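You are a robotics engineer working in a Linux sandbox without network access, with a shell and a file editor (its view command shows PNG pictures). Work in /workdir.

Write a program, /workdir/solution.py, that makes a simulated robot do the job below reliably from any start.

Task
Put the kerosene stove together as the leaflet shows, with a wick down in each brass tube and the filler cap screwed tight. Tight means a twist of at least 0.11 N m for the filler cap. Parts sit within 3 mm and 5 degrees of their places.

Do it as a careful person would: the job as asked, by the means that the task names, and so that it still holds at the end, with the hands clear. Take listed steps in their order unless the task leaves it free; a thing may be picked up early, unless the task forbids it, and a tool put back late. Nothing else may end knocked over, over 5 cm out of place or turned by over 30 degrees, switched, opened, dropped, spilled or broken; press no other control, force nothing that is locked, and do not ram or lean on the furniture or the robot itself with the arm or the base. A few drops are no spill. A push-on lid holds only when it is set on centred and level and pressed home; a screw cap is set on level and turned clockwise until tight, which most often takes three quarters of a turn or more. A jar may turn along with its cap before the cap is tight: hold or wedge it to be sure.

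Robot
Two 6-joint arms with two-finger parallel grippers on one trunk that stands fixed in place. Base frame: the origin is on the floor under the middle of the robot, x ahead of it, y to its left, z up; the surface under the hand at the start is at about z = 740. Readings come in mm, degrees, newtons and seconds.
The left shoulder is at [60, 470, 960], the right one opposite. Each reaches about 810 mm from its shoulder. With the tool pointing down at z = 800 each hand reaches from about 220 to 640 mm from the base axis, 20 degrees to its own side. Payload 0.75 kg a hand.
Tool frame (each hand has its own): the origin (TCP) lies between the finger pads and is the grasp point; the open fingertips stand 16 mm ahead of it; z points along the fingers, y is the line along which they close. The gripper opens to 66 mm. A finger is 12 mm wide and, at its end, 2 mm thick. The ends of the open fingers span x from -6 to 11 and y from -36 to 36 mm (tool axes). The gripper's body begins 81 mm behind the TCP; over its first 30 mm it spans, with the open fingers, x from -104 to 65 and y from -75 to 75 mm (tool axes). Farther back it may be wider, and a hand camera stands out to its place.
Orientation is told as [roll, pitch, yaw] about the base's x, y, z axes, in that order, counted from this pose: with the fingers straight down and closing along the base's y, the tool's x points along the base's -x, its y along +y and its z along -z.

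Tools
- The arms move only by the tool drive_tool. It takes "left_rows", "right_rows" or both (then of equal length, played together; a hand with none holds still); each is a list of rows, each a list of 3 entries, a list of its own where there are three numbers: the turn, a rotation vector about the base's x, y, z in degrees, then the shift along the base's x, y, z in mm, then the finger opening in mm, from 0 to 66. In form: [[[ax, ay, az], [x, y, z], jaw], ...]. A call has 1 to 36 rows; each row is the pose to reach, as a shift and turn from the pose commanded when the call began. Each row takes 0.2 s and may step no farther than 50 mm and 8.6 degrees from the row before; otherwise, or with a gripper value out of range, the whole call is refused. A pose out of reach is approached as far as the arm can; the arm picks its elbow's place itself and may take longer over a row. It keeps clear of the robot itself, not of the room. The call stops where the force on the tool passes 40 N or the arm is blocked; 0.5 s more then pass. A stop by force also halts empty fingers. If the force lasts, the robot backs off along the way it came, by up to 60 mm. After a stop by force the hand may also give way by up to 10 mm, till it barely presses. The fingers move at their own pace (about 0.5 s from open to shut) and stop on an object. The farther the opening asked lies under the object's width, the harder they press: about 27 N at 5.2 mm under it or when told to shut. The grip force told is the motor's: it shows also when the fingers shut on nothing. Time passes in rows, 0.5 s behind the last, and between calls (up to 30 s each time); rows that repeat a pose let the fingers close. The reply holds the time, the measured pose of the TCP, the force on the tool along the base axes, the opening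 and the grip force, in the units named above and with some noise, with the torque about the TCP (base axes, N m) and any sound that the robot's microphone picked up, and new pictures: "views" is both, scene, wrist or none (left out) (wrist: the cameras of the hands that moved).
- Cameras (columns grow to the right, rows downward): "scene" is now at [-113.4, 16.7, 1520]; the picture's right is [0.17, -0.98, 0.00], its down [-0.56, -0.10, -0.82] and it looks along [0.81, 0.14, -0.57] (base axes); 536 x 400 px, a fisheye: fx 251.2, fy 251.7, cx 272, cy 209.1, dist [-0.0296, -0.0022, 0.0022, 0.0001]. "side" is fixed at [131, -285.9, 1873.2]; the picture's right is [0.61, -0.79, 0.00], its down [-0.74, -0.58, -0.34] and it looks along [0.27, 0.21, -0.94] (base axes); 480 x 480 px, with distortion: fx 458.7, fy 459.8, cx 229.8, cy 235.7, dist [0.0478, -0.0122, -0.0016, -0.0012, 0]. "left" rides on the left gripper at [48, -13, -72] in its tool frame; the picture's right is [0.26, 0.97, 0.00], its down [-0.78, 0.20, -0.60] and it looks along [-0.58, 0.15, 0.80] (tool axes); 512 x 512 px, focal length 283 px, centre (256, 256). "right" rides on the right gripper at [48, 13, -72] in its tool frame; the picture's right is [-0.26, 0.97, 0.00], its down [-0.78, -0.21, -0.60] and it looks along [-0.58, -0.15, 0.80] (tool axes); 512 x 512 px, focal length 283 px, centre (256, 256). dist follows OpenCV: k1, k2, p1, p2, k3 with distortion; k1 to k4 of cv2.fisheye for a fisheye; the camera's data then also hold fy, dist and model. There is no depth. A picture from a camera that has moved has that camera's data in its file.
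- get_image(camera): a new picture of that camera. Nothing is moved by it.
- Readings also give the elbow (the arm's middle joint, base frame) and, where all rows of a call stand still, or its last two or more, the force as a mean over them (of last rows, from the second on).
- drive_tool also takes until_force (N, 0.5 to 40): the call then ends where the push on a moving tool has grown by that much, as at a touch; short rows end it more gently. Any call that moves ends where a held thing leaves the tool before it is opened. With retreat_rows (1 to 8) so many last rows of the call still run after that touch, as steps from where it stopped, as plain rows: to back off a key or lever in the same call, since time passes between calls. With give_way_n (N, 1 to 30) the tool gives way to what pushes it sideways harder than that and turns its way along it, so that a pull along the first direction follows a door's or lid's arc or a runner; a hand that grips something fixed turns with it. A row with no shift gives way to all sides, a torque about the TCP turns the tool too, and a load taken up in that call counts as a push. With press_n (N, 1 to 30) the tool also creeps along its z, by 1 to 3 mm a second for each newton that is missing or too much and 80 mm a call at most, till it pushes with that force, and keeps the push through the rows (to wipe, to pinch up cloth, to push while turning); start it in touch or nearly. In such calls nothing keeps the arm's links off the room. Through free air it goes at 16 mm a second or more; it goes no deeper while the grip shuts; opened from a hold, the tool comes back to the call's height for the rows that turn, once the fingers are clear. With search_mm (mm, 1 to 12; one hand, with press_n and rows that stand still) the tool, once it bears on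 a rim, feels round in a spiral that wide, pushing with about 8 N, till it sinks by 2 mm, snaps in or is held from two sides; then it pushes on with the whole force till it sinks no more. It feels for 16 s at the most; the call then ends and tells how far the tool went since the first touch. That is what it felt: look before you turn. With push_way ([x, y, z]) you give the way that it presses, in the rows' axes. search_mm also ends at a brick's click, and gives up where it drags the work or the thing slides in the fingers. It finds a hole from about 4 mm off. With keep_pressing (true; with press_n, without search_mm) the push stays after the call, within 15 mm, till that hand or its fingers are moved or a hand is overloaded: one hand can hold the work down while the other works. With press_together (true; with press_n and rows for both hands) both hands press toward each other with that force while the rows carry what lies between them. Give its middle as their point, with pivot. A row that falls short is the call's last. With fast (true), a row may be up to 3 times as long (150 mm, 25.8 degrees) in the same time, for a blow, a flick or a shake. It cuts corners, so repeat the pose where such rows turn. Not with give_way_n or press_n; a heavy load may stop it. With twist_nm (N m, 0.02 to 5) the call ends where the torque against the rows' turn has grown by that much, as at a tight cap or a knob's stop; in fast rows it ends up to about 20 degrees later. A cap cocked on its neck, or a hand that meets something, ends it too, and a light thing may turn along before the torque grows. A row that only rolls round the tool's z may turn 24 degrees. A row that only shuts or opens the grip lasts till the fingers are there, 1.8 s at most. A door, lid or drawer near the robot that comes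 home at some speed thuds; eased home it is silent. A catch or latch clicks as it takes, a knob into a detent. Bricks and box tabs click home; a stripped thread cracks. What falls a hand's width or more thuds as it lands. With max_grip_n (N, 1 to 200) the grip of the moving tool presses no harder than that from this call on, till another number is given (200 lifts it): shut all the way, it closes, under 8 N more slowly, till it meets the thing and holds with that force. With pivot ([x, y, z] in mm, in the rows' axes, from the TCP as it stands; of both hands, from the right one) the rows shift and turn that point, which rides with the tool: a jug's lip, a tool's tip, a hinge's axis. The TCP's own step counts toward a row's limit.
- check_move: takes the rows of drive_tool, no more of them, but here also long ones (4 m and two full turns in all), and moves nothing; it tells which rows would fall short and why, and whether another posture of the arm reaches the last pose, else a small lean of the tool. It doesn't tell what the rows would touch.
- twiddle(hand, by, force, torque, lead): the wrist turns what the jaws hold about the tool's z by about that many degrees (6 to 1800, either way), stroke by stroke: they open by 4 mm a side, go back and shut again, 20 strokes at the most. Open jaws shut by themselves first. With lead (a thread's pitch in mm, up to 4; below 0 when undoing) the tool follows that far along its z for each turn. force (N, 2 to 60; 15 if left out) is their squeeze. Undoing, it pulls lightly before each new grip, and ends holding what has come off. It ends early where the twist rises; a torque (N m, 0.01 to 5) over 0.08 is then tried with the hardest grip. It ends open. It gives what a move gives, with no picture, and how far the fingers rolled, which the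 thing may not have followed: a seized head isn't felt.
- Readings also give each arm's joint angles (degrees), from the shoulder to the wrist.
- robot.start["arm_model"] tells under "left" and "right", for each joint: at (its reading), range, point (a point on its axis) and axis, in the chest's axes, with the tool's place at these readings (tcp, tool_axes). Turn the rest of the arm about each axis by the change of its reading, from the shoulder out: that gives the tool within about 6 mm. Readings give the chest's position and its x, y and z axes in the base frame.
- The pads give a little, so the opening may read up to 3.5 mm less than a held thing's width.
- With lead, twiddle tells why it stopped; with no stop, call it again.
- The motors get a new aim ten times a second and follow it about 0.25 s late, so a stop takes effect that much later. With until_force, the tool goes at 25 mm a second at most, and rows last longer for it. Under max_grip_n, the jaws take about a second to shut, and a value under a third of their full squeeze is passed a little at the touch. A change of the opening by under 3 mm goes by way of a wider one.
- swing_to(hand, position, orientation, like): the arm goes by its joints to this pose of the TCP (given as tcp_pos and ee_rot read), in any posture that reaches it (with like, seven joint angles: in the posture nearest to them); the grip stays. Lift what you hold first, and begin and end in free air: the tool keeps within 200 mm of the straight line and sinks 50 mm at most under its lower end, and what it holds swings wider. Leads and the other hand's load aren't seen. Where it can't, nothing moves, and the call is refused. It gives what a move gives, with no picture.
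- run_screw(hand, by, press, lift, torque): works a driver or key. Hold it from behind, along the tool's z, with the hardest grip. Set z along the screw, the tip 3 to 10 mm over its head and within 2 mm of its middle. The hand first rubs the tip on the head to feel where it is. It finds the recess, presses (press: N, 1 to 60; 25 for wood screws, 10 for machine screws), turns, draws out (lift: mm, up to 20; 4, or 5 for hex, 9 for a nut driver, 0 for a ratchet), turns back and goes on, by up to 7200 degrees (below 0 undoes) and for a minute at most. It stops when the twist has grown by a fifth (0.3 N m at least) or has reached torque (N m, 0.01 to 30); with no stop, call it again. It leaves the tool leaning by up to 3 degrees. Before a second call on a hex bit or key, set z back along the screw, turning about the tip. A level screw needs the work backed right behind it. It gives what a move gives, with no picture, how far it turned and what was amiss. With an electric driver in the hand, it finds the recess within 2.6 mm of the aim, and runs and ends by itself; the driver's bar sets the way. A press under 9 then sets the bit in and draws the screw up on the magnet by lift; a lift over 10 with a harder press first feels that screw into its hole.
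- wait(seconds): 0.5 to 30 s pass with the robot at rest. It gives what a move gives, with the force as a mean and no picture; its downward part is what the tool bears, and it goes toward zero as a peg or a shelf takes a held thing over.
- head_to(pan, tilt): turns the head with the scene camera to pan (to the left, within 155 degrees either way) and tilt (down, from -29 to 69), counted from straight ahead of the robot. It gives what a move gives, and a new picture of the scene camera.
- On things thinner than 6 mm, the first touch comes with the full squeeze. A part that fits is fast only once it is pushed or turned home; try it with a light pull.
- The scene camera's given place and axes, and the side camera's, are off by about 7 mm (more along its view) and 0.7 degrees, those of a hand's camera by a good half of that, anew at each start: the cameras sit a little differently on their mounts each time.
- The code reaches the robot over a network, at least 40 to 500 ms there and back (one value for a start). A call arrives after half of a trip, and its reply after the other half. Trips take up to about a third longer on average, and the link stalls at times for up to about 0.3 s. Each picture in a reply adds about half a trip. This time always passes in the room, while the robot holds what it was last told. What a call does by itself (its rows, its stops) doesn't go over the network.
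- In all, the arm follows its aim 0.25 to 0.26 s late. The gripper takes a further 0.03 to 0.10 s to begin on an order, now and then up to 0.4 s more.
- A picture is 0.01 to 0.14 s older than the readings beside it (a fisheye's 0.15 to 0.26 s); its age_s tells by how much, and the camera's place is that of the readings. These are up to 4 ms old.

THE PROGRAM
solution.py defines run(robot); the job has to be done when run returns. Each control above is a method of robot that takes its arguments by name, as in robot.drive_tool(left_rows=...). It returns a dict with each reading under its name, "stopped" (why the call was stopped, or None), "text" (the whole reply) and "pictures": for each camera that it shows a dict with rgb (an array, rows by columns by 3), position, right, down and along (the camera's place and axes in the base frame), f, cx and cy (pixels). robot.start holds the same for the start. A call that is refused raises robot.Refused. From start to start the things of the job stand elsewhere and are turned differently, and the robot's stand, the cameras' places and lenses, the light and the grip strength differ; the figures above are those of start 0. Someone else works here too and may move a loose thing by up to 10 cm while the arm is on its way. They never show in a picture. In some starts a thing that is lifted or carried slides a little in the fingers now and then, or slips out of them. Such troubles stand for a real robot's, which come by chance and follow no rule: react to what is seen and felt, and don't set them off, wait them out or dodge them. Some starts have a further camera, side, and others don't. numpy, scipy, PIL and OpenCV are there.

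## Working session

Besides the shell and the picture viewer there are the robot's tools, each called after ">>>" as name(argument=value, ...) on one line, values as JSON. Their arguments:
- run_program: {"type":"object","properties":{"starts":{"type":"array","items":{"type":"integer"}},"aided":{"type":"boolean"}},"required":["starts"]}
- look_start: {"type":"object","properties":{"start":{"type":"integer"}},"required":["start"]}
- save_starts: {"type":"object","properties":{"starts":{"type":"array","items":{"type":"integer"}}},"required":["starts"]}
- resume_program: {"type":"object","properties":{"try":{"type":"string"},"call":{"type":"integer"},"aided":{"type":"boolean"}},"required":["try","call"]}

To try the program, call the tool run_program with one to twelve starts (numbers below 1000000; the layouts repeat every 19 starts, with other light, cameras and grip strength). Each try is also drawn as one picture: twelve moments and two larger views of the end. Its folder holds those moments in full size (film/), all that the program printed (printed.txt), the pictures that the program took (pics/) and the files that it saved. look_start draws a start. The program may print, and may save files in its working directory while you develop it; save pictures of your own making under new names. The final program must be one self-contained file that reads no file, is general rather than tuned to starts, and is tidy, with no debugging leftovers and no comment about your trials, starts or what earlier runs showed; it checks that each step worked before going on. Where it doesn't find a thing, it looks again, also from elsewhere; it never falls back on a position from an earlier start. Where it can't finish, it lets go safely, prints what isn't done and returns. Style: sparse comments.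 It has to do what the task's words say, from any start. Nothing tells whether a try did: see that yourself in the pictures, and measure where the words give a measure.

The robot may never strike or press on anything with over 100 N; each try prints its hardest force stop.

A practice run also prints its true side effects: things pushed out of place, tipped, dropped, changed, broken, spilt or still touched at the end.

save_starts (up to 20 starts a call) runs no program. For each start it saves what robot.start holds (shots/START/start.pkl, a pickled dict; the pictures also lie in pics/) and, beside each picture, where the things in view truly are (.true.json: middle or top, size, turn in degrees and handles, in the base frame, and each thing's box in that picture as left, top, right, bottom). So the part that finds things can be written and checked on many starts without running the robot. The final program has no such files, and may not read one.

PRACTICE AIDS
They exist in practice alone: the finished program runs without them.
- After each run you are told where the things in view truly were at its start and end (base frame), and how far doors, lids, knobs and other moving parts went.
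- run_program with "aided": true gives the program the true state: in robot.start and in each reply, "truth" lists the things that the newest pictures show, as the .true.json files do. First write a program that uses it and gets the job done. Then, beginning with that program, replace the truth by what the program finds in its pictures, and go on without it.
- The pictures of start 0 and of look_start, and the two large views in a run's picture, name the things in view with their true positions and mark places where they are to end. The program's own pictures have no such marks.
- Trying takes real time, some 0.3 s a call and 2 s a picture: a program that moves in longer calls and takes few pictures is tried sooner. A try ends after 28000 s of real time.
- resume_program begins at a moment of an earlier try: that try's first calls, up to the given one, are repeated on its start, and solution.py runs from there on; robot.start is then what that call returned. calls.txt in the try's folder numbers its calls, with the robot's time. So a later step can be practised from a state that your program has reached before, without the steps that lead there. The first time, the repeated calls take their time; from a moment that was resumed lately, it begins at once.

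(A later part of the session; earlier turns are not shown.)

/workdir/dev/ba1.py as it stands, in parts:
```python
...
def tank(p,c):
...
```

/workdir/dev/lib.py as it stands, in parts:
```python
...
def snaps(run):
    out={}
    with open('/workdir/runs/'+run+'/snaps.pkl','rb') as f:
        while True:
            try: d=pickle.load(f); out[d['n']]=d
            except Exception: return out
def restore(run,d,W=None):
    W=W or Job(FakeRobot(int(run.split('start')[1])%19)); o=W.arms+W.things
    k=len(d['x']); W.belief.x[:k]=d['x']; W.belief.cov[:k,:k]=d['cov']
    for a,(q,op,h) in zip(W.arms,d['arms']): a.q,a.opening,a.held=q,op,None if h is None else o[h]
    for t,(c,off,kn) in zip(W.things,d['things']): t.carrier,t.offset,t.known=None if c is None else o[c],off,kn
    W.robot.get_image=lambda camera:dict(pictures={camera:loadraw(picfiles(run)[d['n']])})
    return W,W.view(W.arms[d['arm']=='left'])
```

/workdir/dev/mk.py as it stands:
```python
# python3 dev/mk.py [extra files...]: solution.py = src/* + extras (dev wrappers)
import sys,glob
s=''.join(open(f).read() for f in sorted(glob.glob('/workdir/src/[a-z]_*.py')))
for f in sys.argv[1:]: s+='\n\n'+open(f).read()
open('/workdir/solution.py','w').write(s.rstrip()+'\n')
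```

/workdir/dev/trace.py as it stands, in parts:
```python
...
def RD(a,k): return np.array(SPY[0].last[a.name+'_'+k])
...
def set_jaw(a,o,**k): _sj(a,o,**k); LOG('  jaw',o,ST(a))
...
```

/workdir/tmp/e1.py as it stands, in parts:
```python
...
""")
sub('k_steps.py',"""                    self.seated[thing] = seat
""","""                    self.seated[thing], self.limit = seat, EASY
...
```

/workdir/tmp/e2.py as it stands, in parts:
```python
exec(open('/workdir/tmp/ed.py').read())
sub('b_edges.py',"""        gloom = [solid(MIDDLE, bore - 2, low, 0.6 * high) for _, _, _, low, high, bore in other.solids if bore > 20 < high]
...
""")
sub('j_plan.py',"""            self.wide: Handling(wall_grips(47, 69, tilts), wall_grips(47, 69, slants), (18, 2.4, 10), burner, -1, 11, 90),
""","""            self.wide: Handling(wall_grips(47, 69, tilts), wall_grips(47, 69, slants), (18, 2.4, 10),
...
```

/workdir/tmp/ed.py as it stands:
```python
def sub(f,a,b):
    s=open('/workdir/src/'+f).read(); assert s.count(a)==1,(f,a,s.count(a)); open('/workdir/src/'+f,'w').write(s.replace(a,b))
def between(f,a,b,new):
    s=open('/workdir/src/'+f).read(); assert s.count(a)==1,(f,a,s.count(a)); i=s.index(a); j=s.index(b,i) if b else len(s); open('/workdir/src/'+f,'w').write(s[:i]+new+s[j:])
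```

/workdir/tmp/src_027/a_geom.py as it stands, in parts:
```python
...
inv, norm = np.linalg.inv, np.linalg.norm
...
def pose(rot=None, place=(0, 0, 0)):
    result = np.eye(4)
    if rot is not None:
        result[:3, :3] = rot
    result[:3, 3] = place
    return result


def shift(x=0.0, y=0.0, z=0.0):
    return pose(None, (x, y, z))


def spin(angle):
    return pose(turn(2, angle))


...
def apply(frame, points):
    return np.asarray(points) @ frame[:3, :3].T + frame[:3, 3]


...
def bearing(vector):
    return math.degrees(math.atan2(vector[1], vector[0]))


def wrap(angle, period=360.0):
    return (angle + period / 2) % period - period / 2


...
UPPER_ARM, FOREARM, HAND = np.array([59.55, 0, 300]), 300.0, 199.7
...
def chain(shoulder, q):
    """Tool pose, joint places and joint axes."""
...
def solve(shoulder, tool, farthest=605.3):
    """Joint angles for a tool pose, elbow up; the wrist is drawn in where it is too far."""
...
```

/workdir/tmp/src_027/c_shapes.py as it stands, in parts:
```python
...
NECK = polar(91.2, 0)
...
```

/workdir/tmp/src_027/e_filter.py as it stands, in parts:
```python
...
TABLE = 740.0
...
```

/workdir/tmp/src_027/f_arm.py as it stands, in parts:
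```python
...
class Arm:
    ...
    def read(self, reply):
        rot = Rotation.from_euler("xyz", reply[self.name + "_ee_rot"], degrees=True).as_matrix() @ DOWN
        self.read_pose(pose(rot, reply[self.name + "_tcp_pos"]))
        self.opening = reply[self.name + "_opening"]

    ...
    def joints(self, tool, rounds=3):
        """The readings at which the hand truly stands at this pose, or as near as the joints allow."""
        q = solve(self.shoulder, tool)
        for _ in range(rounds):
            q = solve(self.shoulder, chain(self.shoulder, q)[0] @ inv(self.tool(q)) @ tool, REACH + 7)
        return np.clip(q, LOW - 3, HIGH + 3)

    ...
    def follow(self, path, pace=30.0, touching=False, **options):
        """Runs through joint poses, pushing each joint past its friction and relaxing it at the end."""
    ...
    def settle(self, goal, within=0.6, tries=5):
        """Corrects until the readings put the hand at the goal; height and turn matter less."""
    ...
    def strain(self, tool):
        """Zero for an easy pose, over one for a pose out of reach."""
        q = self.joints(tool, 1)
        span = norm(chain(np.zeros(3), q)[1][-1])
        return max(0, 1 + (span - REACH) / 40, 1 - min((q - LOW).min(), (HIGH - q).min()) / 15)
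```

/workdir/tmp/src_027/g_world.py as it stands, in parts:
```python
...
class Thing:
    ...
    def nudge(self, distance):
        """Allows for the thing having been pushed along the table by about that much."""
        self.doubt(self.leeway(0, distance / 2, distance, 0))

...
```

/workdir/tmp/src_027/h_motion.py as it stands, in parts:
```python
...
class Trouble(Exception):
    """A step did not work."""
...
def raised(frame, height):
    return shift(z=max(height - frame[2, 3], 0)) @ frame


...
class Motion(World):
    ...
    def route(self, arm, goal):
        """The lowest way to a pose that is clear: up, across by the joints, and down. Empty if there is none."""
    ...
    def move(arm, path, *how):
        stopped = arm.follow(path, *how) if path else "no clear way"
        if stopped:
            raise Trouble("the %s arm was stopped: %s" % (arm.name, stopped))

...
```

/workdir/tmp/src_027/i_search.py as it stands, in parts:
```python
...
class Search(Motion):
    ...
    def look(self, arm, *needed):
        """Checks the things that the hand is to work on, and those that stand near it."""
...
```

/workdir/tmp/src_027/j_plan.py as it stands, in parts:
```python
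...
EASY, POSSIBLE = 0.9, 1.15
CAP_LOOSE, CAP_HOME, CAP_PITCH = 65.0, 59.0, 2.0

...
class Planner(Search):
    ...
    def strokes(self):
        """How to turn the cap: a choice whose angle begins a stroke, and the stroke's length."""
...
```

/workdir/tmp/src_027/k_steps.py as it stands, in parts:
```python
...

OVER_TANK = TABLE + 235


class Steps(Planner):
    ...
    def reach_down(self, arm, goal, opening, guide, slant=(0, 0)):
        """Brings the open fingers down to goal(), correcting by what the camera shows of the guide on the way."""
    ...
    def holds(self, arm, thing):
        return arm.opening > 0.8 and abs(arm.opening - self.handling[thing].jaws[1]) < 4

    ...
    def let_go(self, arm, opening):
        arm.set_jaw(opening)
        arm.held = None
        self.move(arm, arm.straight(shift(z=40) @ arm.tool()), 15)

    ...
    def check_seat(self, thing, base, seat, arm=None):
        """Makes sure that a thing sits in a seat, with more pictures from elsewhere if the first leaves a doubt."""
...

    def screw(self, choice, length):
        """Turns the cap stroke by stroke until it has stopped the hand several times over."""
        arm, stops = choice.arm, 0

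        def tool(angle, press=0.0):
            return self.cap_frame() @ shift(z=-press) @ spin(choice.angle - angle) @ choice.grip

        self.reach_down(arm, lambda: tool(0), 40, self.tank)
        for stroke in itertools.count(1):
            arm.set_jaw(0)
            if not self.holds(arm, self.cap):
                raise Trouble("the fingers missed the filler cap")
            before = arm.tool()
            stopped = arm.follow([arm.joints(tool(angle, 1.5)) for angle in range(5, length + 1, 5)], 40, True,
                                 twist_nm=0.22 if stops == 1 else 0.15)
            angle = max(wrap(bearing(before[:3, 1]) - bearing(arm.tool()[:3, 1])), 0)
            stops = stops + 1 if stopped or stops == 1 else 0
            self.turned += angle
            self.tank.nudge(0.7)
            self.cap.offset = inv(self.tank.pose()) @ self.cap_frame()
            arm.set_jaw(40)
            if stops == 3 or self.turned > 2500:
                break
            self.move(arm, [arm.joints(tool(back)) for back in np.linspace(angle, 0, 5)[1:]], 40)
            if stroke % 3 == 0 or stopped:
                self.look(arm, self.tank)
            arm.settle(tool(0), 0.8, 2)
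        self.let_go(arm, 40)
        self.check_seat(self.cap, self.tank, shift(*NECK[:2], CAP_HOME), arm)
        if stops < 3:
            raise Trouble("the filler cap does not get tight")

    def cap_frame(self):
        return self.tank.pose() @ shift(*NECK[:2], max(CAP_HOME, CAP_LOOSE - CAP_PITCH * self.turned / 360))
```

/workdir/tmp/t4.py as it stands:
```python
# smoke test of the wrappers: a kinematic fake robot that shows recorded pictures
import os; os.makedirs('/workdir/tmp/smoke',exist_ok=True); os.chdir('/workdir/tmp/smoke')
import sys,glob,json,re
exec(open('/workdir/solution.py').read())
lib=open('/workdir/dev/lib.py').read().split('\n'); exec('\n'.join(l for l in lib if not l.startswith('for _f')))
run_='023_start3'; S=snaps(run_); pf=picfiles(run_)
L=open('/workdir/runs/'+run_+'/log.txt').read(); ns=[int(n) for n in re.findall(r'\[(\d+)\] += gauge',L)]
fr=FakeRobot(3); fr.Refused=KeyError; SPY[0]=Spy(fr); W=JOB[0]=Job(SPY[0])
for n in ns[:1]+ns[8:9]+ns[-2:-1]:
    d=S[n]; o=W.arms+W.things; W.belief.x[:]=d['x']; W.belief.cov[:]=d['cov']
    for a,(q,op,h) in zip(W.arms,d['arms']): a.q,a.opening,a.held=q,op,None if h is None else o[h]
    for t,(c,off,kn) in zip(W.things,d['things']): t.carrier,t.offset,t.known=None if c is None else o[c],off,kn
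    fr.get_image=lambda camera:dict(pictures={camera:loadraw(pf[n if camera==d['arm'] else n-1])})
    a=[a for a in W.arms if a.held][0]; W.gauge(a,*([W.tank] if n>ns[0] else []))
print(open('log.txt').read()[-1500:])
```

>>> resume_program(try="026_start108", call=221)

```text
start 108: the program crashed; ended at 587 s after 1 calls; force stops 0; side effects: none; picture: runs/028_start108/film.png
truly, at the start (base frame, mm): stove tank middle [567.0, -18.0, 841.0], turned -93.0 degrees; stove wick middle [460.0, 269.0, 774.0], turned -127.0 degrees; stove wick middle [439.0, 240.0, 774.0], turned -127.0 degrees; stove wick middle [417.0, 211.0, 774.0], turned -127.0 degrees; stove wick middle [492.0, 245.0, 774.0], turned -127.0 degrees; stove wick middle [471.0, 216.0, 774.0], turned -127.0 degrees; stove wick middle [449.0, 187.0, 774.0], turned -127.0 degrees; narrow pierced sleeve middle [370.0, -254.0, 776.0], turned 67.0 degrees; wide pierced sleeve middle [469.0, 380.0, 778.0], turned -127.0 degrees; heat shield middle [619.0, 201.0, 786.0], turned 61.0 degrees; pan support middle [610.0, -279.0, 751.0], turned 10.0 degrees; filler cap middle [369.0, -19.0, 748.0], turned -100.0 degrees; wick block middle [455.0, 228.0, 753.0], turned -127.0 degrees; tube cap middle [444.0, 536.0, 755.0], turned -90.0 degrees; steaming tube middle [555.0, 610.0, 802.0], turned -90.0 degrees; tube cap middle [432.0, 628.0, 755.0], turned -90.0 degrees
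truly, at the end (base frame, mm): stove tank middle [578.0, -25.0, 841.0], turned -81.0 degrees; stove wick middle [460.0, 269.0, 774.0], turned -127.0 degrees; stove wick middle [439.0, 240.0, 774.0], turned -127.0 degrees; stove wick middle [417.0, 211.0, 774.0], turned -127.0 degrees; stove wick middle [492.0, 245.0, 774.0], turned -127.0 degrees; stove wick middle [471.0, 216.0, 774.0], turned -127.0 degrees; stove wick middle [449.0, 187.0, 774.0], turned -127.0 degrees; narrow pierced sleeve middle [370.0, -254.0, 776.0], turned 67.0 degrees; wide pierced sleeve middle [469.0, 380.0, 778.0], turned -127.0 degrees; heat shield middle [619.0, 201.0, 786.0], turned 61.0 degrees; pan support middle [610.0, -279.0, 751.0], turned 10.0 degrees; filler cap middle [487.0, -39.0, 807.0], turned -131.0 degrees; wick block middle [455.0, 228.0, 753.0], turned -127.0 degrees; tube cap middle [444.0, 536.0, 755.0], turned -90.0 degrees; tube cap middle [432.0, 628.0, 755.0], turned -90.0 degrees; steaming tube middle [555.0, 610.0, 802.0], turned -90.0 degrees
tilt 30.0 50
Traceback (most recent call last):
  File "solution.py", line 1888, in run
    W.reach_down(arm,lambda:tool(length),40,W.tank)
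    ~~~~~~~~~~~~^^^^^^^^^^^^^^^^^^^^^^^^^^^^^^^^^^^
  File "solution.py", line 1437, in reach_down
    self.travel(arm, raised(above(60), OVER_TANK))
    ~~~~~~~~~~~^^^^^^^^^^^^^^^^^^^^^^^^^^^^^^^^^^^
  File "solution.py", line 1028, in travel
    self.move(arm, self.route(arm, goal))
    ~~~~~~~~~^^^^^^^^^^^^^^^^^^^^^^^^^^^^
  File "solution.py", line 1024, in move
    raise Trouble("the %s arm was stopped: %s" % (arm.name, stopped))
<run_path>.Trouble: the right arm was stopped: out of reach
```

>>> resume_program(try="027_start116", call=176)

```text
start 116: the program ran to its end; ended at 583 s after 65 calls; force stops 0; side effects: none; picture: runs/029_start116/film.png
truly, at the start (base frame, mm): stove tank middle [498.0, -13.0, 841.0], turned 176.0 degrees; stove wick middle [325.0, 280.0, 774.0], turned -116.0 degrees; stove wick middle [309.0, 248.0, 774.0], turned -116.0 degrees; stove wick middle [294.0, 215.0, 774.0], turned -116.0 degrees; stove wick middle [361.0, 262.0, 774.0], turned -116.0 degrees; stove wick middle [345.0, 230.0, 774.0], turned -116.0 degrees; stove wick middle [330.0, 198.0, 774.0], turned -116.0 degrees; narrow pierced sleeve middle [286.0, 95.0, 776.0], turned -83.0 degrees; wide pierced sleeve middle [378.0, 500.0, 778.0], turned -42.0 degrees; heat shield middle [500.0, 252.0, 786.0], turned 64.0 degrees; pan support middle [446.0, -248.0, 751.0], turned 85.0 degrees; filler cap middle [302.0, 366.0, 748.0], turned 76.0 degrees; wick block middle [327.0, 239.0, 753.0], turned -116.0 degrees; tube cap middle [344.0, 636.0, 755.0], turned -90.0 degrees; leaflet middle [739.0, 70.0, 873.0], turned -90.0 degrees; steaming tube middle [560.0, 680.0, 802.0], turned -90.0 degrees
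truly, at the end (base frame, mm): stove tank middle [496.0, -9.0, 841.0], turned 177.0 degrees; stove wick middle [325.0, 280.0, 774.0], turned -116.0 degrees; stove wick middle [309.0, 248.0, 774.0], turned -116.0 degrees; stove wick middle [294.0, 215.0, 774.0], turned -116.0 degrees; stove wick middle [361.0, 262.0, 774.0], turned -116.0 degrees; stove wick middle [345.0, 230.0, 774.0], turned -116.0 degrees; stove wick middle [330.0, 198.0, 774.0], turned -116.0 degrees; narrow pierced sleeve middle [286.0, 95.0, 776.0], turned -83.0 degrees; wide pierced sleeve middle [378.0, 500.0, 778.0], turned -42.0 degrees; heat shield middle [500.0, 252.0, 786.0], turned 64.0 degrees; pan support middle [446.0, -248.0, 751.0], turned 85.0 degrees; filler cap middle [501.0, 83.0, 808.0], turned 169.0 degrees; leaflet middle [739.0, 70.0, 873.0], turned -90.0 degrees; wick block middle [327.0, 239.0, 753.0], turned -116.0 degrees
tilt 30.0 50
2:1/-0.28 4:3/-0.21 6:5/-0.23 8:7/-0.29 10:9/-0.31 12:11/-0.28 14:13/-0.31 16:15/-0.27 18:17/-0.27 20:19/-0.24 22:21/-0.23 24:23/-0.21 26:25/-0.22 28:28/-0.10 30:29/-0.17 32:31/-0.14 34:33/-0.10 36:36/-0.06 38:38/-0.12 40:39/-0.09 42:41/-0.15 44:43/-0.08
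2:1/-0.06 4:3/-0.10 6:5/-0.10 8:7/-0.10 10:9/-0.10 12:11/-0.12 14:13/-0.10 16:15/-0.11 18:17/-0.11 20:19/-0.10 22:21/-0.11 24:23/-0.10 26:25/-0.07 28:27/-0.09 30:29/-0.08 32:31/-0.12 34:33/-0.09 36:35/-0.06 38:37/-0.11 40:39/-0.02 42:41/-0.10 44:43/-0.10
```

```bash
cd /workdir && cat runs/028_start108/log.txt | cut -c1-250; grep -h -B3 -A6 "text:.*reach" runs/02[3567]*/log.txt | sed 's/  */ /g' | cut -c1-200; grep -l "text:.*reach" runs/02[3567]*/log.txt
```

```text
[1]   text: right hand out of reach, approached as far as the arm can: row 13 (row 13: the arm is stretched; short by 1.0 mm and 6.0 degrees)
[617] = gauge op 2.1 F[-1.3 1.1 -1. ] pad [10. 60.7 85.7] tilt 0.6 lean 0.1 [450.9 74.8 740.3] true [448.0, 71.0, 787.0] y92.0 t0 z[740.0, 834.0]
[618] jaw 10 op 9.5 grip 0 F[ 2.1 -0.7 0.4] T[ 7. 3. -4.]
[619] TAKE heat shield <0.90 right t35 a80>
[620] text: left hand out of reach, approached as far as the arm can: row 15 (row 15: the arm is stretched; short by 9.0 mm and 0.0 degrees)
[624] see heat shield ok 0.75/0 n70 [-0. 0. 0. -0.9 0.3 -0.3]
[624] TROUBLE in take no clear way for the left arm
[624] RECOVER
[625] TAKE heat shield <0.90 right t35 a80>
[625] TROUBLE in take no clear way for the left arm
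[625] RECOVER
--
[625] RECOVER
[625] TAKE heat shield <0.90 right t35 a80>
[625] TROUBLE in take no clear way for the left arm
[628] text: left hand out of reach, approached as far as the arm can: row 1 (row 1: the arm is stretched; short by 45.0 mm and 3.0 degrees)
[628] END cpu 270 turned 1099 1577.6
runs/023_start36/log.txt
```

```bash
cd /workdir && cat > tmp/n7.py <<'E'
exec(open('/workdir/dev/lib.py').read())
run='026_start108'; S=snaps(run); d=S[222]; W,v=restore(run,d)
for a,b in zip(W.arms,d['bands']): a.band,a.band_cov,a.aim,a.jaw,a.shoulder=b
W.bounds,W.edge,W.turned,W.tight=d['bounds']; W.corner=d['corner']
choice,length=W.strokes(); arm=choice.arm; print(choice.angle,length,arm.name,arm.q,arm.band)
def tool(angle): return W.cap_frame()@spin(choice.angle-angle)@choice.grip
for ang in (0,length):
  for T in (tool(ang),shift(z=60)@tool(ang),raised(tool(ang),OVER_TANK)): q=arm.joints(T); print(ang,T[2,3].round(),q,'strain',arm.strain(T),'span',norm(chain(np.zeros(3),q)[1][-1]))
arm.send=lambda aims,**k:[print(i+1,solve(arm.shoulder,a),norm(apply(a,(0,0,-HAND))-arm.shoulder).round(1)) for i,a in enumerate(aims)] and 'x'
arm.follow(W.route(arm,raised(tool(length),OVER_TANK)))
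E
python3 tmp/n7.py
```

```text
220 50 right [ 51.56  40.67  72.97 -15.05  36.07  19.57] [-0.04 -0.24  0.31 -0.14 -0.15  0.    0.31  0.8   0.27  0.05  0.05  0.17]
0 818.0 [ 51.46  44.3   74.19 -15.54  31.94  20.62] strain 0 span 516.6789227766749
0 878.0 [ 51.48  39.03  71.54 -13.51  39.67  18.1 ] strain 0 span 523.8710032497911
0 975.0 [ 51.52  34.13  61.07 -11.35  54.79  14.91] strain 0 span 549.4396832369653
50 818.0 [ 58.15  57.1   49.05 -34.13  65.04  79.53] strain 0.4679349637165586 span 573.1477434009457
50 878.0 [ 58.17  53.12  45.09 -32.65  71.9   75.29] strain 0.6293853377309461 span 579.5934707657314
50 975.0 [ 58.21  53.52  25.74 -31.27  88.58  66.11] strain 1.175 span 601.0
1 [ 51.53  36.91  71.24 -14.5   38.49  18.56] 524.7
2 [ 51.54  35.5   69.81 -13.9   41.25  17.77] 528.4
3 [ 51.55  34.28  68.08 -13.37  44.14  17.03] 532.8
4 [ 51.87  33.26  66.02 -12.89  47.16  16.34] 537.9
5 [ 51.88  32.45  63.61 -12.46  50.32  15.67] 543.6
6 [ 51.89  31.88  60.82 -12.08  53.64  15.04] 550.0
7 [ 52.49  35.23  57.58 -13.95  56.8   20.  ] 557.0
8 [ 53.09  36.99  54.33 -15.71  59.97  24.63] 563.5
9 [ 53.69  38.74  51.09 -17.47  63.13  29.26] 569.6
10 [ 54.29  40.5   47.84 -19.24  66.29  33.89] 575.2
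11 [ 54.89  42.26  44.6  -21.    69.45  38.51] 580.3
12 [ 55.49  44.02  41.36 -22.77  72.62  43.14] 585.0
13 [ 56.09  45.78  38.11 -24.53  75.78  47.77] 589.3
14 [ 56.69  47.54  34.87 -26.29  78.94  52.4 ] 593.0
15 [ 57.29  49.31  31.63 -28.05  82.1   57.02] 596.3
16 [ 57.89  51.07  28.39 -29.82  85.27  61.65] 599.1
17 [ 58.49  52.84  25.15 -31.58  88.43  66.28] 601.4
18 [ 58.49  52.84  25.15 -31.58  88.43  66.28] 601.4
19 [ 58.49  52.84  25.15 -31.58  88.43  66.28] 601.4
20 [ 58.49  52.84  25.15 -31.58  88.43  66.28] 601.4
21 [ 58.49  52.84  25.15 -31.58  88.43  66.28] 601.4
22 [ 58.41  52.64  25.22 -31.56  88.42  66.24] 601.3
```

```bash
cd /workdir && python3 - <<'E'
s=open('/workdir/tmp/mkexp.py').read()
s=s.replace("""    W.reach_down(arm,lambda:tool(length),40,W.tank)
""","""    W.reach_down(arm,lambda:tool(0),40,W.tank); W.move(arm,[arm.joints(tool(b)) for b in np.linspace(0,length,5)[1:]],40); W.look(arm,W.tank); arm.settle(tool(length),0.8,2)
""")
open('/workdir/tmp/mkexp.py','w').write(s)
E
python3 tmp/mkexp.py 027_start130 027_start113 026_start108 && python3 dev/mk.py dev/trace.py tmp/exp.py
```

```text
027_start130 336 817.4
027_start113 196 559.1
026_start108 221 582.0
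```

>>> resume_program(try="026_start108", call=221)

```text
start 108: the program ran to its end; ended at 715 s after 73 calls; force stops 0; side effects: none; picture: runs/030_start108/film.png
truly, at the start (base frame, mm): stove tank middle [567.0, -18.0, 841.0], turned -93.0 degrees; stove wick middle [460.0, 269.0, 774.0], turned -127.0 degrees; stove wick middle [439.0, 240.0, 774.0], turned -127.0 degrees; stove wick middle [417.0, 211.0, 774.0], turned -127.0 degrees; stove wick middle [492.0, 245.0, 774.0], turned -127.0 degrees; stove wick middle [471.0, 216.0, 774.0], turned -127.0 degrees; stove wick middle [449.0, 187.0, 774.0], turned -127.0 degrees; narrow pierced sleeve middle [370.0, -254.0, 776.0], turned 67.0 degrees; wide pierced sleeve middle [469.0, 380.0, 778.0], turned -127.0 degrees; heat shield middle [619.0, 201.0, 786.0], turned 61.0 degrees; pan support middle [610.0, -279.0, 751.0], turned 10.0 degrees; filler cap middle [369.0, -19.0, 748.0], turned -100.0 degrees; wick block middle [455.0, 228.0, 753.0], turned -127.0 degrees; tube cap middle [444.0, 536.0, 755.0], turned -90.0 degrees; steaming tube middle [555.0, 610.0, 802.0], turned -90.0 degrees; tube cap middle [432.0, 628.0, 755.0], turned -90.0 degrees
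truly, at the end (base frame, mm): stove tank middle [579.0, -24.0, 841.0], turned -82.0 degrees; stove wick middle [460.0, 269.0, 774.0], turned -127.0 degrees; stove wick middle [439.0, 240.0, 774.0], turned -127.0 degrees; stove wick middle [417.0, 211.0, 774.0], turned -127.0 degrees; stove wick middle [492.0, 245.0, 774.0], turned -127.0 degrees; stove wick middle [471.0, 216.0, 774.0], turned -127.0 degrees; stove wick middle [449.0, 187.0, 774.0], turned -127.0 degrees; narrow pierced sleeve middle [370.0, -254.0, 776.0], turned 67.0 degrees; wide pierced sleeve middle [469.0, 380.0, 778.0], turned -127.0 degrees; heat shield middle [619.0, 201.0, 786.0], turned 61.0 degrees; pan support middle [610.0, -279.0, 751.0], turned 10.0 degrees; filler cap middle [488.0, -37.0, 808.0], turned -48.0 degrees; wick block middle [455.0, 228.0, 753.0], turned -127.0 degrees; leaflet middle [839.0, -30.0, 873.0], turned -90.0 degrees; tube cap middle [444.0, 536.0, 755.0], turned -90.0 degrees; tube cap middle [432.0, 628.0, 755.0], turned -90.0 degrees
tilt 30.0 50
2:2/-0.18 4:4/-0.23 6:5/-0.26 8:8/-0.24 10:10/-0.22 12:11/-0.26 14:13/-0.23 16:15/-0.19 18:18/-0.22 20:20/-0.18 22:22/-0.18 24:24/-0.12 26:26/-0.11 28:28/-0.20 30:30/-0.10 32:32/-0.01 34:34/-0.07 36:36/-0.02 38:39/-0.03 40:41/-0.04 42:43/-0.01 44:45/0.06
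2:2/-0.13 4:4/-0.10 6:6/-0.13 8:8/-0.13 10:10/-0.11 12:12/-0.10 14:14/-0.12 16:16/-0.09 18:18/-0.07 20:20/-0.10 22:22/-0.08 24:24/-0.10 26:26/-0.08 28:28/-0.06 30:30/-0.07 32:32/-0.10 34:34/-0.06 36:36/-0.07 38:39/-0.03 40:41/-0.05 42:43/-0.07 44:45/-0.06
```

>>> resume_program(try="027_start113", call=196)

```text
start 113: the program ran to its end; ended at 676 s after 67 calls; force stops 0; side effects: none; picture: runs/031_start113/film.png
truly, at the start (base frame, mm): stove tank middle [576.0, -24.0, 841.0], turned -89.0 degrees; stove wick middle [487.0, 232.0, 774.0], turned -94.0 degrees; stove wick middle [484.0, 197.0, 774.0], turned -94.0 degrees; stove wick middle [482.0, 161.0, 774.0], turned -94.0 degrees; stove wick middle [527.0, 230.0, 774.0], turned -94.0 degrees; stove wick middle [524.0, 194.0, 774.0], turned -94.0 degrees; stove wick middle [522.0, 158.0, 774.0], turned -94.0 degrees; narrow pierced sleeve middle [407.0, 57.0, 776.0], turned 119.0 degrees; wide pierced sleeve middle [547.0, 348.0, 778.0], turned 40.0 degrees; heat shield middle [634.0, 175.0, 786.0], turned -90.0 degrees; pan support middle [534.0, -330.0, 751.0], turned -84.0 degrees; filler cap middle [422.0, -128.0, 748.0], turned 94.0 degrees; wick block middle [504.0, 195.0, 753.0], turned -94.0 degrees; tube cap middle [444.0, 536.0, 755.0], turned -90.0 degrees
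truly, at the end (base frame, mm): stove tank middle [576.0, -25.0, 841.0], turned -88.0 degrees; stove wick middle [487.0, 232.0, 774.0], turned -94.0 degrees; stove wick middle [484.0, 197.0, 774.0], turned -94.0 degrees; stove wick middle [482.0, 161.0, 774.0], turned -94.0 degrees; stove wick middle [527.0, 230.0, 774.0], turned -94.0 degrees; stove wick middle [524.0, 194.0, 774.0], turned -94.0 degrees; stove wick middle [522.0, 158.0, 774.0], turned -94.0 degrees; narrow pierced sleeve middle [407.0, 57.0, 776.0], turned 119.0 degrees; wide pierced sleeve middle [547.0, 348.0, 778.0], turned 40.0 degrees; heat shield middle [634.0, 175.0, 786.0], turned -90.0 degrees; pan support middle [534.0, -330.0, 751.0], turned -84.0 degrees; filler cap middle [484.0, -27.0, 808.0], turned 113.0 degrees; wick block middle [504.0, 195.0, 753.0], turned -94.0 degrees; tube cap middle [444.0, 536.0, 755.0], turned -90.0 degrees; leaflet middle [839.0, -30.0, 873.0], turned -90.0 degrees; tube cap middle [432.0, 628.0, 755.0], turned -90.0 degrees
tilt 30.0 60
2:2/-0.27 4:4/-0.27 6:6/-0.18 8:7/-0.18 10:10/-0.22 12:12/-0.03 14:14/-0.17 16:16/-0.27 18:18/-0.27 20:19/-0.28 22:22/-0.24 24:24/-0.26 26:26/-0.20 28:28/-0.21 30:30/-0.22 32:32/-0.17 34:34/-0.15 36:36/-0.18 38:38/-0.10 40:40/-0.13 42:42/-0.10 44:44/-0.06
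2:2/-0.08 4:4/-0.12 6:6/-0.06 8:8/-0.07 10:10/-0.10 12:12/-0.07 14:14/-0.09 16:16/-0.06 18:18/-0.06 20:20/-0.05 22:22/-0.11 24:24/-0.07 26:26/-0.09 28:28/-0.08 30:30/-0.09 32:32/-0.10 34:34/-0.07 36:36/-0.07 38:38/-0.07 40:40/-0.07 42:42/-0.08 44:44/-0.05
```

```bash
cd /workdir && python3 - <<'E'
s=open('/workdir/tmp/mkexp.py').read()
i=s.index("    W.reach_down(arm,lambda:tool(0)"); j=s.rindex("''')")
s=s[:i]+"""    W.reach_down(arm,lambda:tool(0),40,W.tank)
    for tw in (0.15,0.22,0.22,0.26,0.3,0.3,0.35,0.45):
        arm.set_jaw(0); b=arm.tool(); y=bearing(W.tank.pose()[:3,0])
        st=arm.follow([arm.joints(shift(z=-1.5)@tool(a)) for a in range(5,length+1,5)],40,True,twist_nm=tw); txt=robot.last['text']; M=RD(arm,'torque')
        ang=wrap(bearing(b[:3,1])-bearing(arm.tool()[:3,1])); arm.set_jaw(40); W.tank.nudge(4)
        W.move(arm,[arm.joints(tool(x)) for x in np.linspace(ang,0,5)[1:]],40); W.look(arm,W.tank); arm.settle(tool(0),0.8,2)
        print(tw,bool(st),'turned %.0f'%ang,'Mz %.2f'%M[2],'tank %.1f'%wrap(bearing(W.tank.pose()[:3,0])-y),[l for l in txt.split(chr(10)) if 'heard' in l])
"""+s[j:]
open('/workdir/tmp/mkexp2.py','w').write(s)
E
python3 tmp/mkexp2.py 027_start116 027_start113 026_start108 && python3 dev/mk.py dev/trace.py tmp/exp.py
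```

```text
027_start116 176 489.5
027_start113 196 559.1
026_start108 221 582.0
```

>>> resume_program(try="026_start108", call=221)

```text
start 108: the program ran to its end; ended at 725 s after 70 calls; force stops 0; side effects: none; picture: runs/032_start108/film.png
truly, at the start (base frame, mm): stove tank middle [567.0, -18.0, 841.0], turned -93.0 degrees; stove wick middle [460.0, 269.0, 774.0], turned -127.0 degrees; stove wick middle [439.0, 240.0, 774.0], turned -127.0 degrees; stove wick middle [417.0, 211.0, 774.0], turned -127.0 degrees; stove wick middle [492.0, 245.0, 774.0], turned -127.0 degrees; stove wick middle [471.0, 216.0, 774.0], turned -127.0 degrees; stove wick middle [449.0, 187.0, 774.0], turned -127.0 degrees; narrow pierced sleeve middle [370.0, -254.0, 776.0], turned 67.0 degrees; wide pierced sleeve middle [469.0, 380.0, 778.0], turned -127.0 degrees; heat shield middle [619.0, 201.0, 786.0], turned 61.0 degrees; pan support middle [610.0, -279.0, 751.0], turned 10.0 degrees; filler cap middle [369.0, -19.0, 748.0], turned -100.0 degrees; wick block middle [455.0, 228.0, 753.0], turned -127.0 degrees; tube cap middle [444.0, 536.0, 755.0], turned -90.0 degrees; steaming tube middle [555.0, 610.0, 802.0], turned -90.0 degrees; tube cap middle [432.0, 628.0, 755.0], turned -90.0 degrees
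truly, at the end (base frame, mm): stove tank middle [576.0, -25.0, 841.0], turned -82.0 degrees; stove wick middle [460.0, 269.0, 774.0], turned -127.0 degrees; stove wick middle [439.0, 240.0, 774.0], turned -127.0 degrees; stove wick middle [417.0, 211.0, 774.0], turned -127.0 degrees; stove wick middle [492.0, 245.0, 774.0], turned -127.0 degrees; stove wick middle [471.0, 216.0, 774.0], turned -127.0 degrees; stove wick middle [449.0, 187.0, 774.0], turned -127.0 degrees; narrow pierced sleeve middle [370.0, -254.0, 776.0], turned 67.0 degrees; wide pierced sleeve middle [469.0, 380.0, 778.0], turned -127.0 degrees; heat shield middle [619.0, 201.0, 786.0], turned 61.0 degrees; pan support middle [610.0, -279.0, 751.0], turned 10.0 degrees; filler cap middle [485.0, -38.0, 807.0], turned -132.0 degrees; wick block middle [455.0, 228.0, 753.0], turned -127.0 degrees; tube cap middle [444.0, 536.0, 755.0], turned -90.0 degrees; leaflet middle [839.0, -30.0, 873.0], turned -90.0 degrees; tube cap middle [432.0, 628.0, 755.0], turned -90.0 degrees
tilt 30.0 50
0.15 True turned 13 Mz -0.23 tank 0.2 []
0.22 True turned 17 Mz -0.11 tank 0.1 []
0.22 True turned 16 Mz -0.22 tank 0.0 []
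0.26 True turned 16 Mz -0.23 tank -0.1 []
0.3 True turned 19 Mz -0.06 tank 0.1 []
0.3 True turned 17 Mz -0.17 tank -0.2 []
0.35 True turned 18 Mz -0.17 tank 0.0 []
0.45 True turned 19 Mz -0.06 tank -0.2 []
```

>>> resume_program(try="027_start116", call=176)

```text
start 116: the program ran to its end; ended at 598 s after 60 calls; force stops 0; side effects: none; picture: runs/033_start116/film.png
truly, at the start (base frame, mm): stove tank middle [498.0, -13.0, 841.0], turned 176.0 degrees; stove wick middle [325.0, 280.0, 774.0], turned -116.0 degrees; stove wick middle [309.0, 248.0, 774.0], turned -116.0 degrees; stove wick middle [294.0, 215.0, 774.0], turned -116.0 degrees; stove wick middle [361.0, 262.0, 774.0], turned -116.0 degrees; stove wick middle [345.0, 230.0, 774.0], turned -116.0 degrees; stove wick middle [330.0, 198.0, 774.0], turned -116.0 degrees; narrow pierced sleeve middle [286.0, 95.0, 776.0], turned -83.0 degrees; wide pierced sleeve middle [378.0, 500.0, 778.0], turned -42.0 degrees; heat shield middle [500.0, 252.0, 786.0], turned 64.0 degrees; pan support middle [446.0, -248.0, 751.0], turned 85.0 degrees; filler cap middle [302.0, 366.0, 748.0], turned 76.0 degrees; wick block middle [327.0, 239.0, 753.0], turned -116.0 degrees; tube cap middle [344.0, 636.0, 755.0], turned -90.0 degrees; leaflet middle [739.0, 70.0, 873.0], turned -90.0 degrees; steaming tube middle [560.0, 680.0, 802.0], turned -90.0 degrees
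truly, at the end (base frame, mm): stove tank middle [495.0, -7.0, 841.0], turned 177.0 degrees; stove wick middle [325.0, 280.0, 774.0], turned -116.0 degrees; stove wick middle [309.0, 248.0, 774.0], turned -116.0 degrees; stove wick middle [294.0, 215.0, 774.0], turned -116.0 degrees; stove wick middle [361.0, 262.0, 774.0], turned -116.0 degrees; stove wick middle [345.0, 230.0, 774.0], turned -116.0 degrees; stove wick middle [330.0, 198.0, 774.0], turned -116.0 degrees; narrow pierced sleeve middle [286.0, 95.0, 776.0], turned -83.0 degrees; wide pierced sleeve middle [378.0, 500.0, 778.0], turned -42.0 degrees; heat shield middle [500.0, 252.0, 786.0], turned 64.0 degrees; pan support middle [446.0, -248.0, 751.0], turned 85.0 degrees; filler cap middle [500.0, 84.0, 807.0], turned 93.0 degrees; leaflet middle [739.0, 70.0, 873.0], turned -90.0 degrees; wick block middle [327.0, 239.0, 753.0], turned -116.0 degrees
tilt 30.0 50
0.15 True turned 9 Mz -0.25 tank -0.4 []
0.22 True turned 9 Mz -0.24 tank 0.0 []
0.22 True turned 10 Mz -0.26 tank -0.1 []
0.26 True turned 11 Mz -0.26 tank 0.1 []
0.3 False turned 49 Mz 0.32 tank -0.1 []
0.3 True turned 11 Mz -0.24 tank 0.3 []
0.35 False turned 49 Mz 0.32 tank -0.1 []
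0.45 False turned 49 Mz 0.32 tank -0.1 []
```

```bash
cd /workdir && cat > tmp/e3.py <<'E'
exec(open('/workdir/tmp/ed.py').read())
between('k_steps.py',"    def screw(self","    def cap_frame",'''    def screw(self, choice, length):
        """Turns the cap stroke by stroke until it stops the hand, takes a firmer stroke and stops the hand again."""
        arm, stops = choice.arm, 0

        def tool(angle, press=0.0):
            return self.cap_frame() @ shift(z=-press) @ spin(choice.angle - angle) @ choice.grip

        self.reach_down(arm, lambda: tool(0), 40, self.tank)
        for stroke in itertools.count(1):
            arm.set_jaw(0)
            if not self.holds(arm, self.cap):
                raise Trouble("the fingers missed the filler cap")
            before = arm.tool()
            stopped = arm.follow([arm.joints(tool(angle, 1.5)) for angle in range(5, length + 1, 5)], 40, True,
                                 twist_nm=FIRM_TWIST if stops == 1 else TWIST)
            angle = max(wrap(bearing(before[:3, 1]) - bearing(arm.tool()[:3, 1])), 0)
            self.turned += angle
            self.tank.nudge(0.7)
            self.cap.offset = inv(self.tank.pose()) @ self.cap_frame()
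            if stopped and "torque" not in stopped:
                raise Trouble("the %s arm was stopped: %s" % (arm.name, stopped))
            arm.set_jaw(40)
            stops = stops + 1 if stopped or stops == 1 else 0
            tight = stops >= (3 if self.turned > CAP_TURN - 30 else 6)  # an early stop may be the joints' friction
            if tight or self.turned > 2.3 * CAP_TURN:
                break
            self.move(arm, [arm.joints(tool(back)) for back in np.linspace(angle, 0, 5)[1:]], 40)
            if stroke % 3 == 0 or stops:
                self.look(arm, self.tank)
            arm.settle(tool(0), 0.8, 2)
        self.let_go(arm, 40)
        self.check_seat(self.cap, self.tank, shift(*NECK[:2], CAP_HOME), arm)
        if not tight:
            raise Trouble("the filler cap does not get tight")

''')
sub('k_steps.py',"""        return self.tank.pose() @ shift(*NECK[:2], max(CAP_HOME, CAP_LOOSE - CAP_PITCH * self.turned / 360))""",
"""        return self.tank.pose() @ shift(*NECK[:2], np.interp(self.turned, (0, CAP_TURN), (CAP_LOOSE, CAP_HOME)))""")
sub('k_steps.py',"OVER_TANK = TABLE + 235\n","OVER_TANK = TABLE + 235\nTWIST, FIRM_TWIST = 0.15, 0.3\n")
sub('j_plan.py',"CAP_LOOSE, CAP_HOME, CAP_PITCH = 65.0, 59.0, 2.0","CAP_LOOSE, CAP_HOME, CAP_TURN = 65.0, 59.0, 1080.0")
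E
python3 tmp/e3.py; grep -n CAP_PITCH src/*.py dev/trace.py dev/drop.py; for s in 112 115 118 113; do echo "== $s"; grep -n -B4 -A8 "TROUBLE" runs/027_start$s/log.txt | sed 's/  */ /g' | cut -c1-170; done
```

```text
== 112
429-[661] see tank ok 0.55/1 n338 [-0. 0. -0.1 -0.4 0.3 -0. ]
430-[662] see tank ok 0.55/2 n184 [-0. 0. -0. 0.5 -0.4 -0.1]
431-[662] = weigh 0.63/n205 0.70/n64
432-[662] = gauge op 34.4 F[ 0.8 1.4 -1.3] pad [-52.5 -30.4 10.7] tilt 4.1 lean 4.5 [ 417.6 -111. 937.7] 
433:[662] TROUBLE in set_in the pan support does not go down into its place
434-[662] RECOVER
435-[663] SET_IN right [ 0. 0. 190.] 120
436-[666] see tank ok 0.62/0 n208 [-0. -0. 0.1 0.3 -0.4 -0.2]
437-[668] = watch [-82.4 210.9 129.3] t34 y-90
438-[669] see tank ok 0.57/1 n392 [0.1 0. 0.1 0. 0.4 0.7]
439-[670] see tank ok 0.60/1 n203 [0.1 0. 0. 0.2 0.1 0. ]
440-[670] = weigh 0.71/n199 0.68/n64
441-[670] = gauge op 34.4 F[-2.4 -1.9 -3.7] pad [-52.5 -30.4 10.9] tilt 4.5 lean 0.5 [ 419.2 -111. 964.6] 
== 115
379-[549] see heat shield ok 0.77/0 n177 [ 0. -0.1 -0. 0.2 -0.3 0.2]
380-[551] see heat shield ok 0.77/0 n114 [ 0. 0. -0. 0.3 0. 0.3]
381-[554] see heat shield ok 0.76/0 n97 [ 0. -0. 0. 0.1 0.1 0.1]
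382-[555] jaw 0 op 1.8 grip 33 F[ 2.5 -2.4 4. ] T[15. 8. -6.]
383:[556] TROUBLE in take the heat shield has slipped
384-[556] RECOVER
385-[557] jaw 12.2 op 12.1 grip 0 F[ 1.4 -1.1 -1.6] T[-3. -5. 0.]
386-[558] FIND heat shield
387-[564] = weigh 0.78/n191 0.76/n198
388-[564] = make_out True at [507.3 116.6 785.8] -> [519.7 120.8 786.2] lean 0 axis [-0. -0. 1.] 
389-[564] TAKE heat shield <0.82 left t0 a0>
390-[566] see heat shield ok 0.84/0 n115 [-0. -0. -0. 0.1 -0.1 -0.1]
391-[568] see heat shield ok 0.67/0 n42 [ 0.1 0. -0. -0.1 0.1 -0. ]
== 118
52-[42] see narrow sleeve ok 0.61/1 n86 [ 0.2 0.1 -0. -0.9 1.1 -1.4]
53-[44] see narrow sleeve ok 0.61/3 n85 [ 0.2 0. 0. 0.4 -0.1 -2.1]
54-[44] see filler cap NO 0.00/0 n54 [ 0. -0. -0. 0. 0. 0.]
55-[44] see filler cap NO 0.00/0 n54 [-0. 0. 0. -0.6 -0.7 0. ]
56:[44] TROUBLE in take the filler cap is not where it was
57-[44] RECOVER
58-[45] FIND filler cap
59-[49] see filler cap ok 0.60/0 n54 [ 0. 0. 0. -8. 5.6 0.1]
60-[49] = recognize True [ 322.6 -254.5 740. ] y0 
61-[49] TAKE filler cap <2.48 right t10 a320>
62-[51] see narrow sleeve ok 0.69/1 n78 [ 0.2 -0.1 0.1 0.7 1.3 -0. ]
63-[51] see filler cap ok 0.57/1 n54 [-0. 0. 0. -1.2 -1. 0.2]
64-[53] see filler cap ok 0.52/2 n54 [-0. 0. 0.1 -0.6 1.1 -0.8]
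== 113
309-[429] see tank ok 0.57/2 n384 [-0. 0. -0. 0.3 0. -0.8]
310-[429] see wick block ok 0.55/2 n61 [ 0. 0.1 -0. -0.3 0.4 0.4]
311-[429] see narrow sleeve NO 0.08/1 n72 [-0. 0.1 -0. 0.2 0.2 0.1]
312-[429] see narrow sleeve NO 0.12/5 n65 [ 0.1 0.1 -0. -4.9 -5.3 -3.4]
313:[429] TROUBLE in take the narrow sleeve is not where it was
314-[429] RECOVER
315-[430] FIND narrow sleeve
316-[434] see narrow sleeve ok 0.74/0 n79 [ 0.1 0.1 -0. 0.7 0.2 -0. ]
317-[434] = recognize True [395. 131.3 740. ] y-0 
318-[434] TAKE narrow sleeve <1.30 right t35 a60>
319-[437] see wick block ok 0.91/3 n106 [-0.1 0.2 0.2 -1.9 -1.4 0.5]
320-[437] see narrow sleeve ok 0.91/1 n17 [-0. -0. 0. 0.7 -0.7 -0. ]
321-[439] see wick block ok 0.90/1 n89 [-0. 0. 0.1 -0.8 -0.4 0.1]
```

```bash
cd /workdir && cat > tmp/e4.py <<'E'
exec(open('/workdir/tmp/ed.py').read())
sub('k_steps.py',"""            if not self.holds(arm, self.cap):
""","""            if not self.holds(arm, self.cap):
                self.cap.known, self.cap.socket = False, (self.tank, self.cap.offset)
""")
E
python3 tmp/e4.py; awk 'length>120{print FILENAME": "FNR": "length}' src/*.py; python3 dev/mk.py dev/trace.py; python3 tmp/t4.py 2>&1 | tail -2; python3 -m pyflakes solution.py 2>&1 | head; cp -r src tmp/src_034
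```

```text
[6]   = gauge op 35.5 F[0.4 0.4 0.2] pad [ 50.83 -32.96  11.88] tilt 25.1 lean 0.1 [540.74 -99.48 948.82] 

python3.13: No module named pyflakes
```

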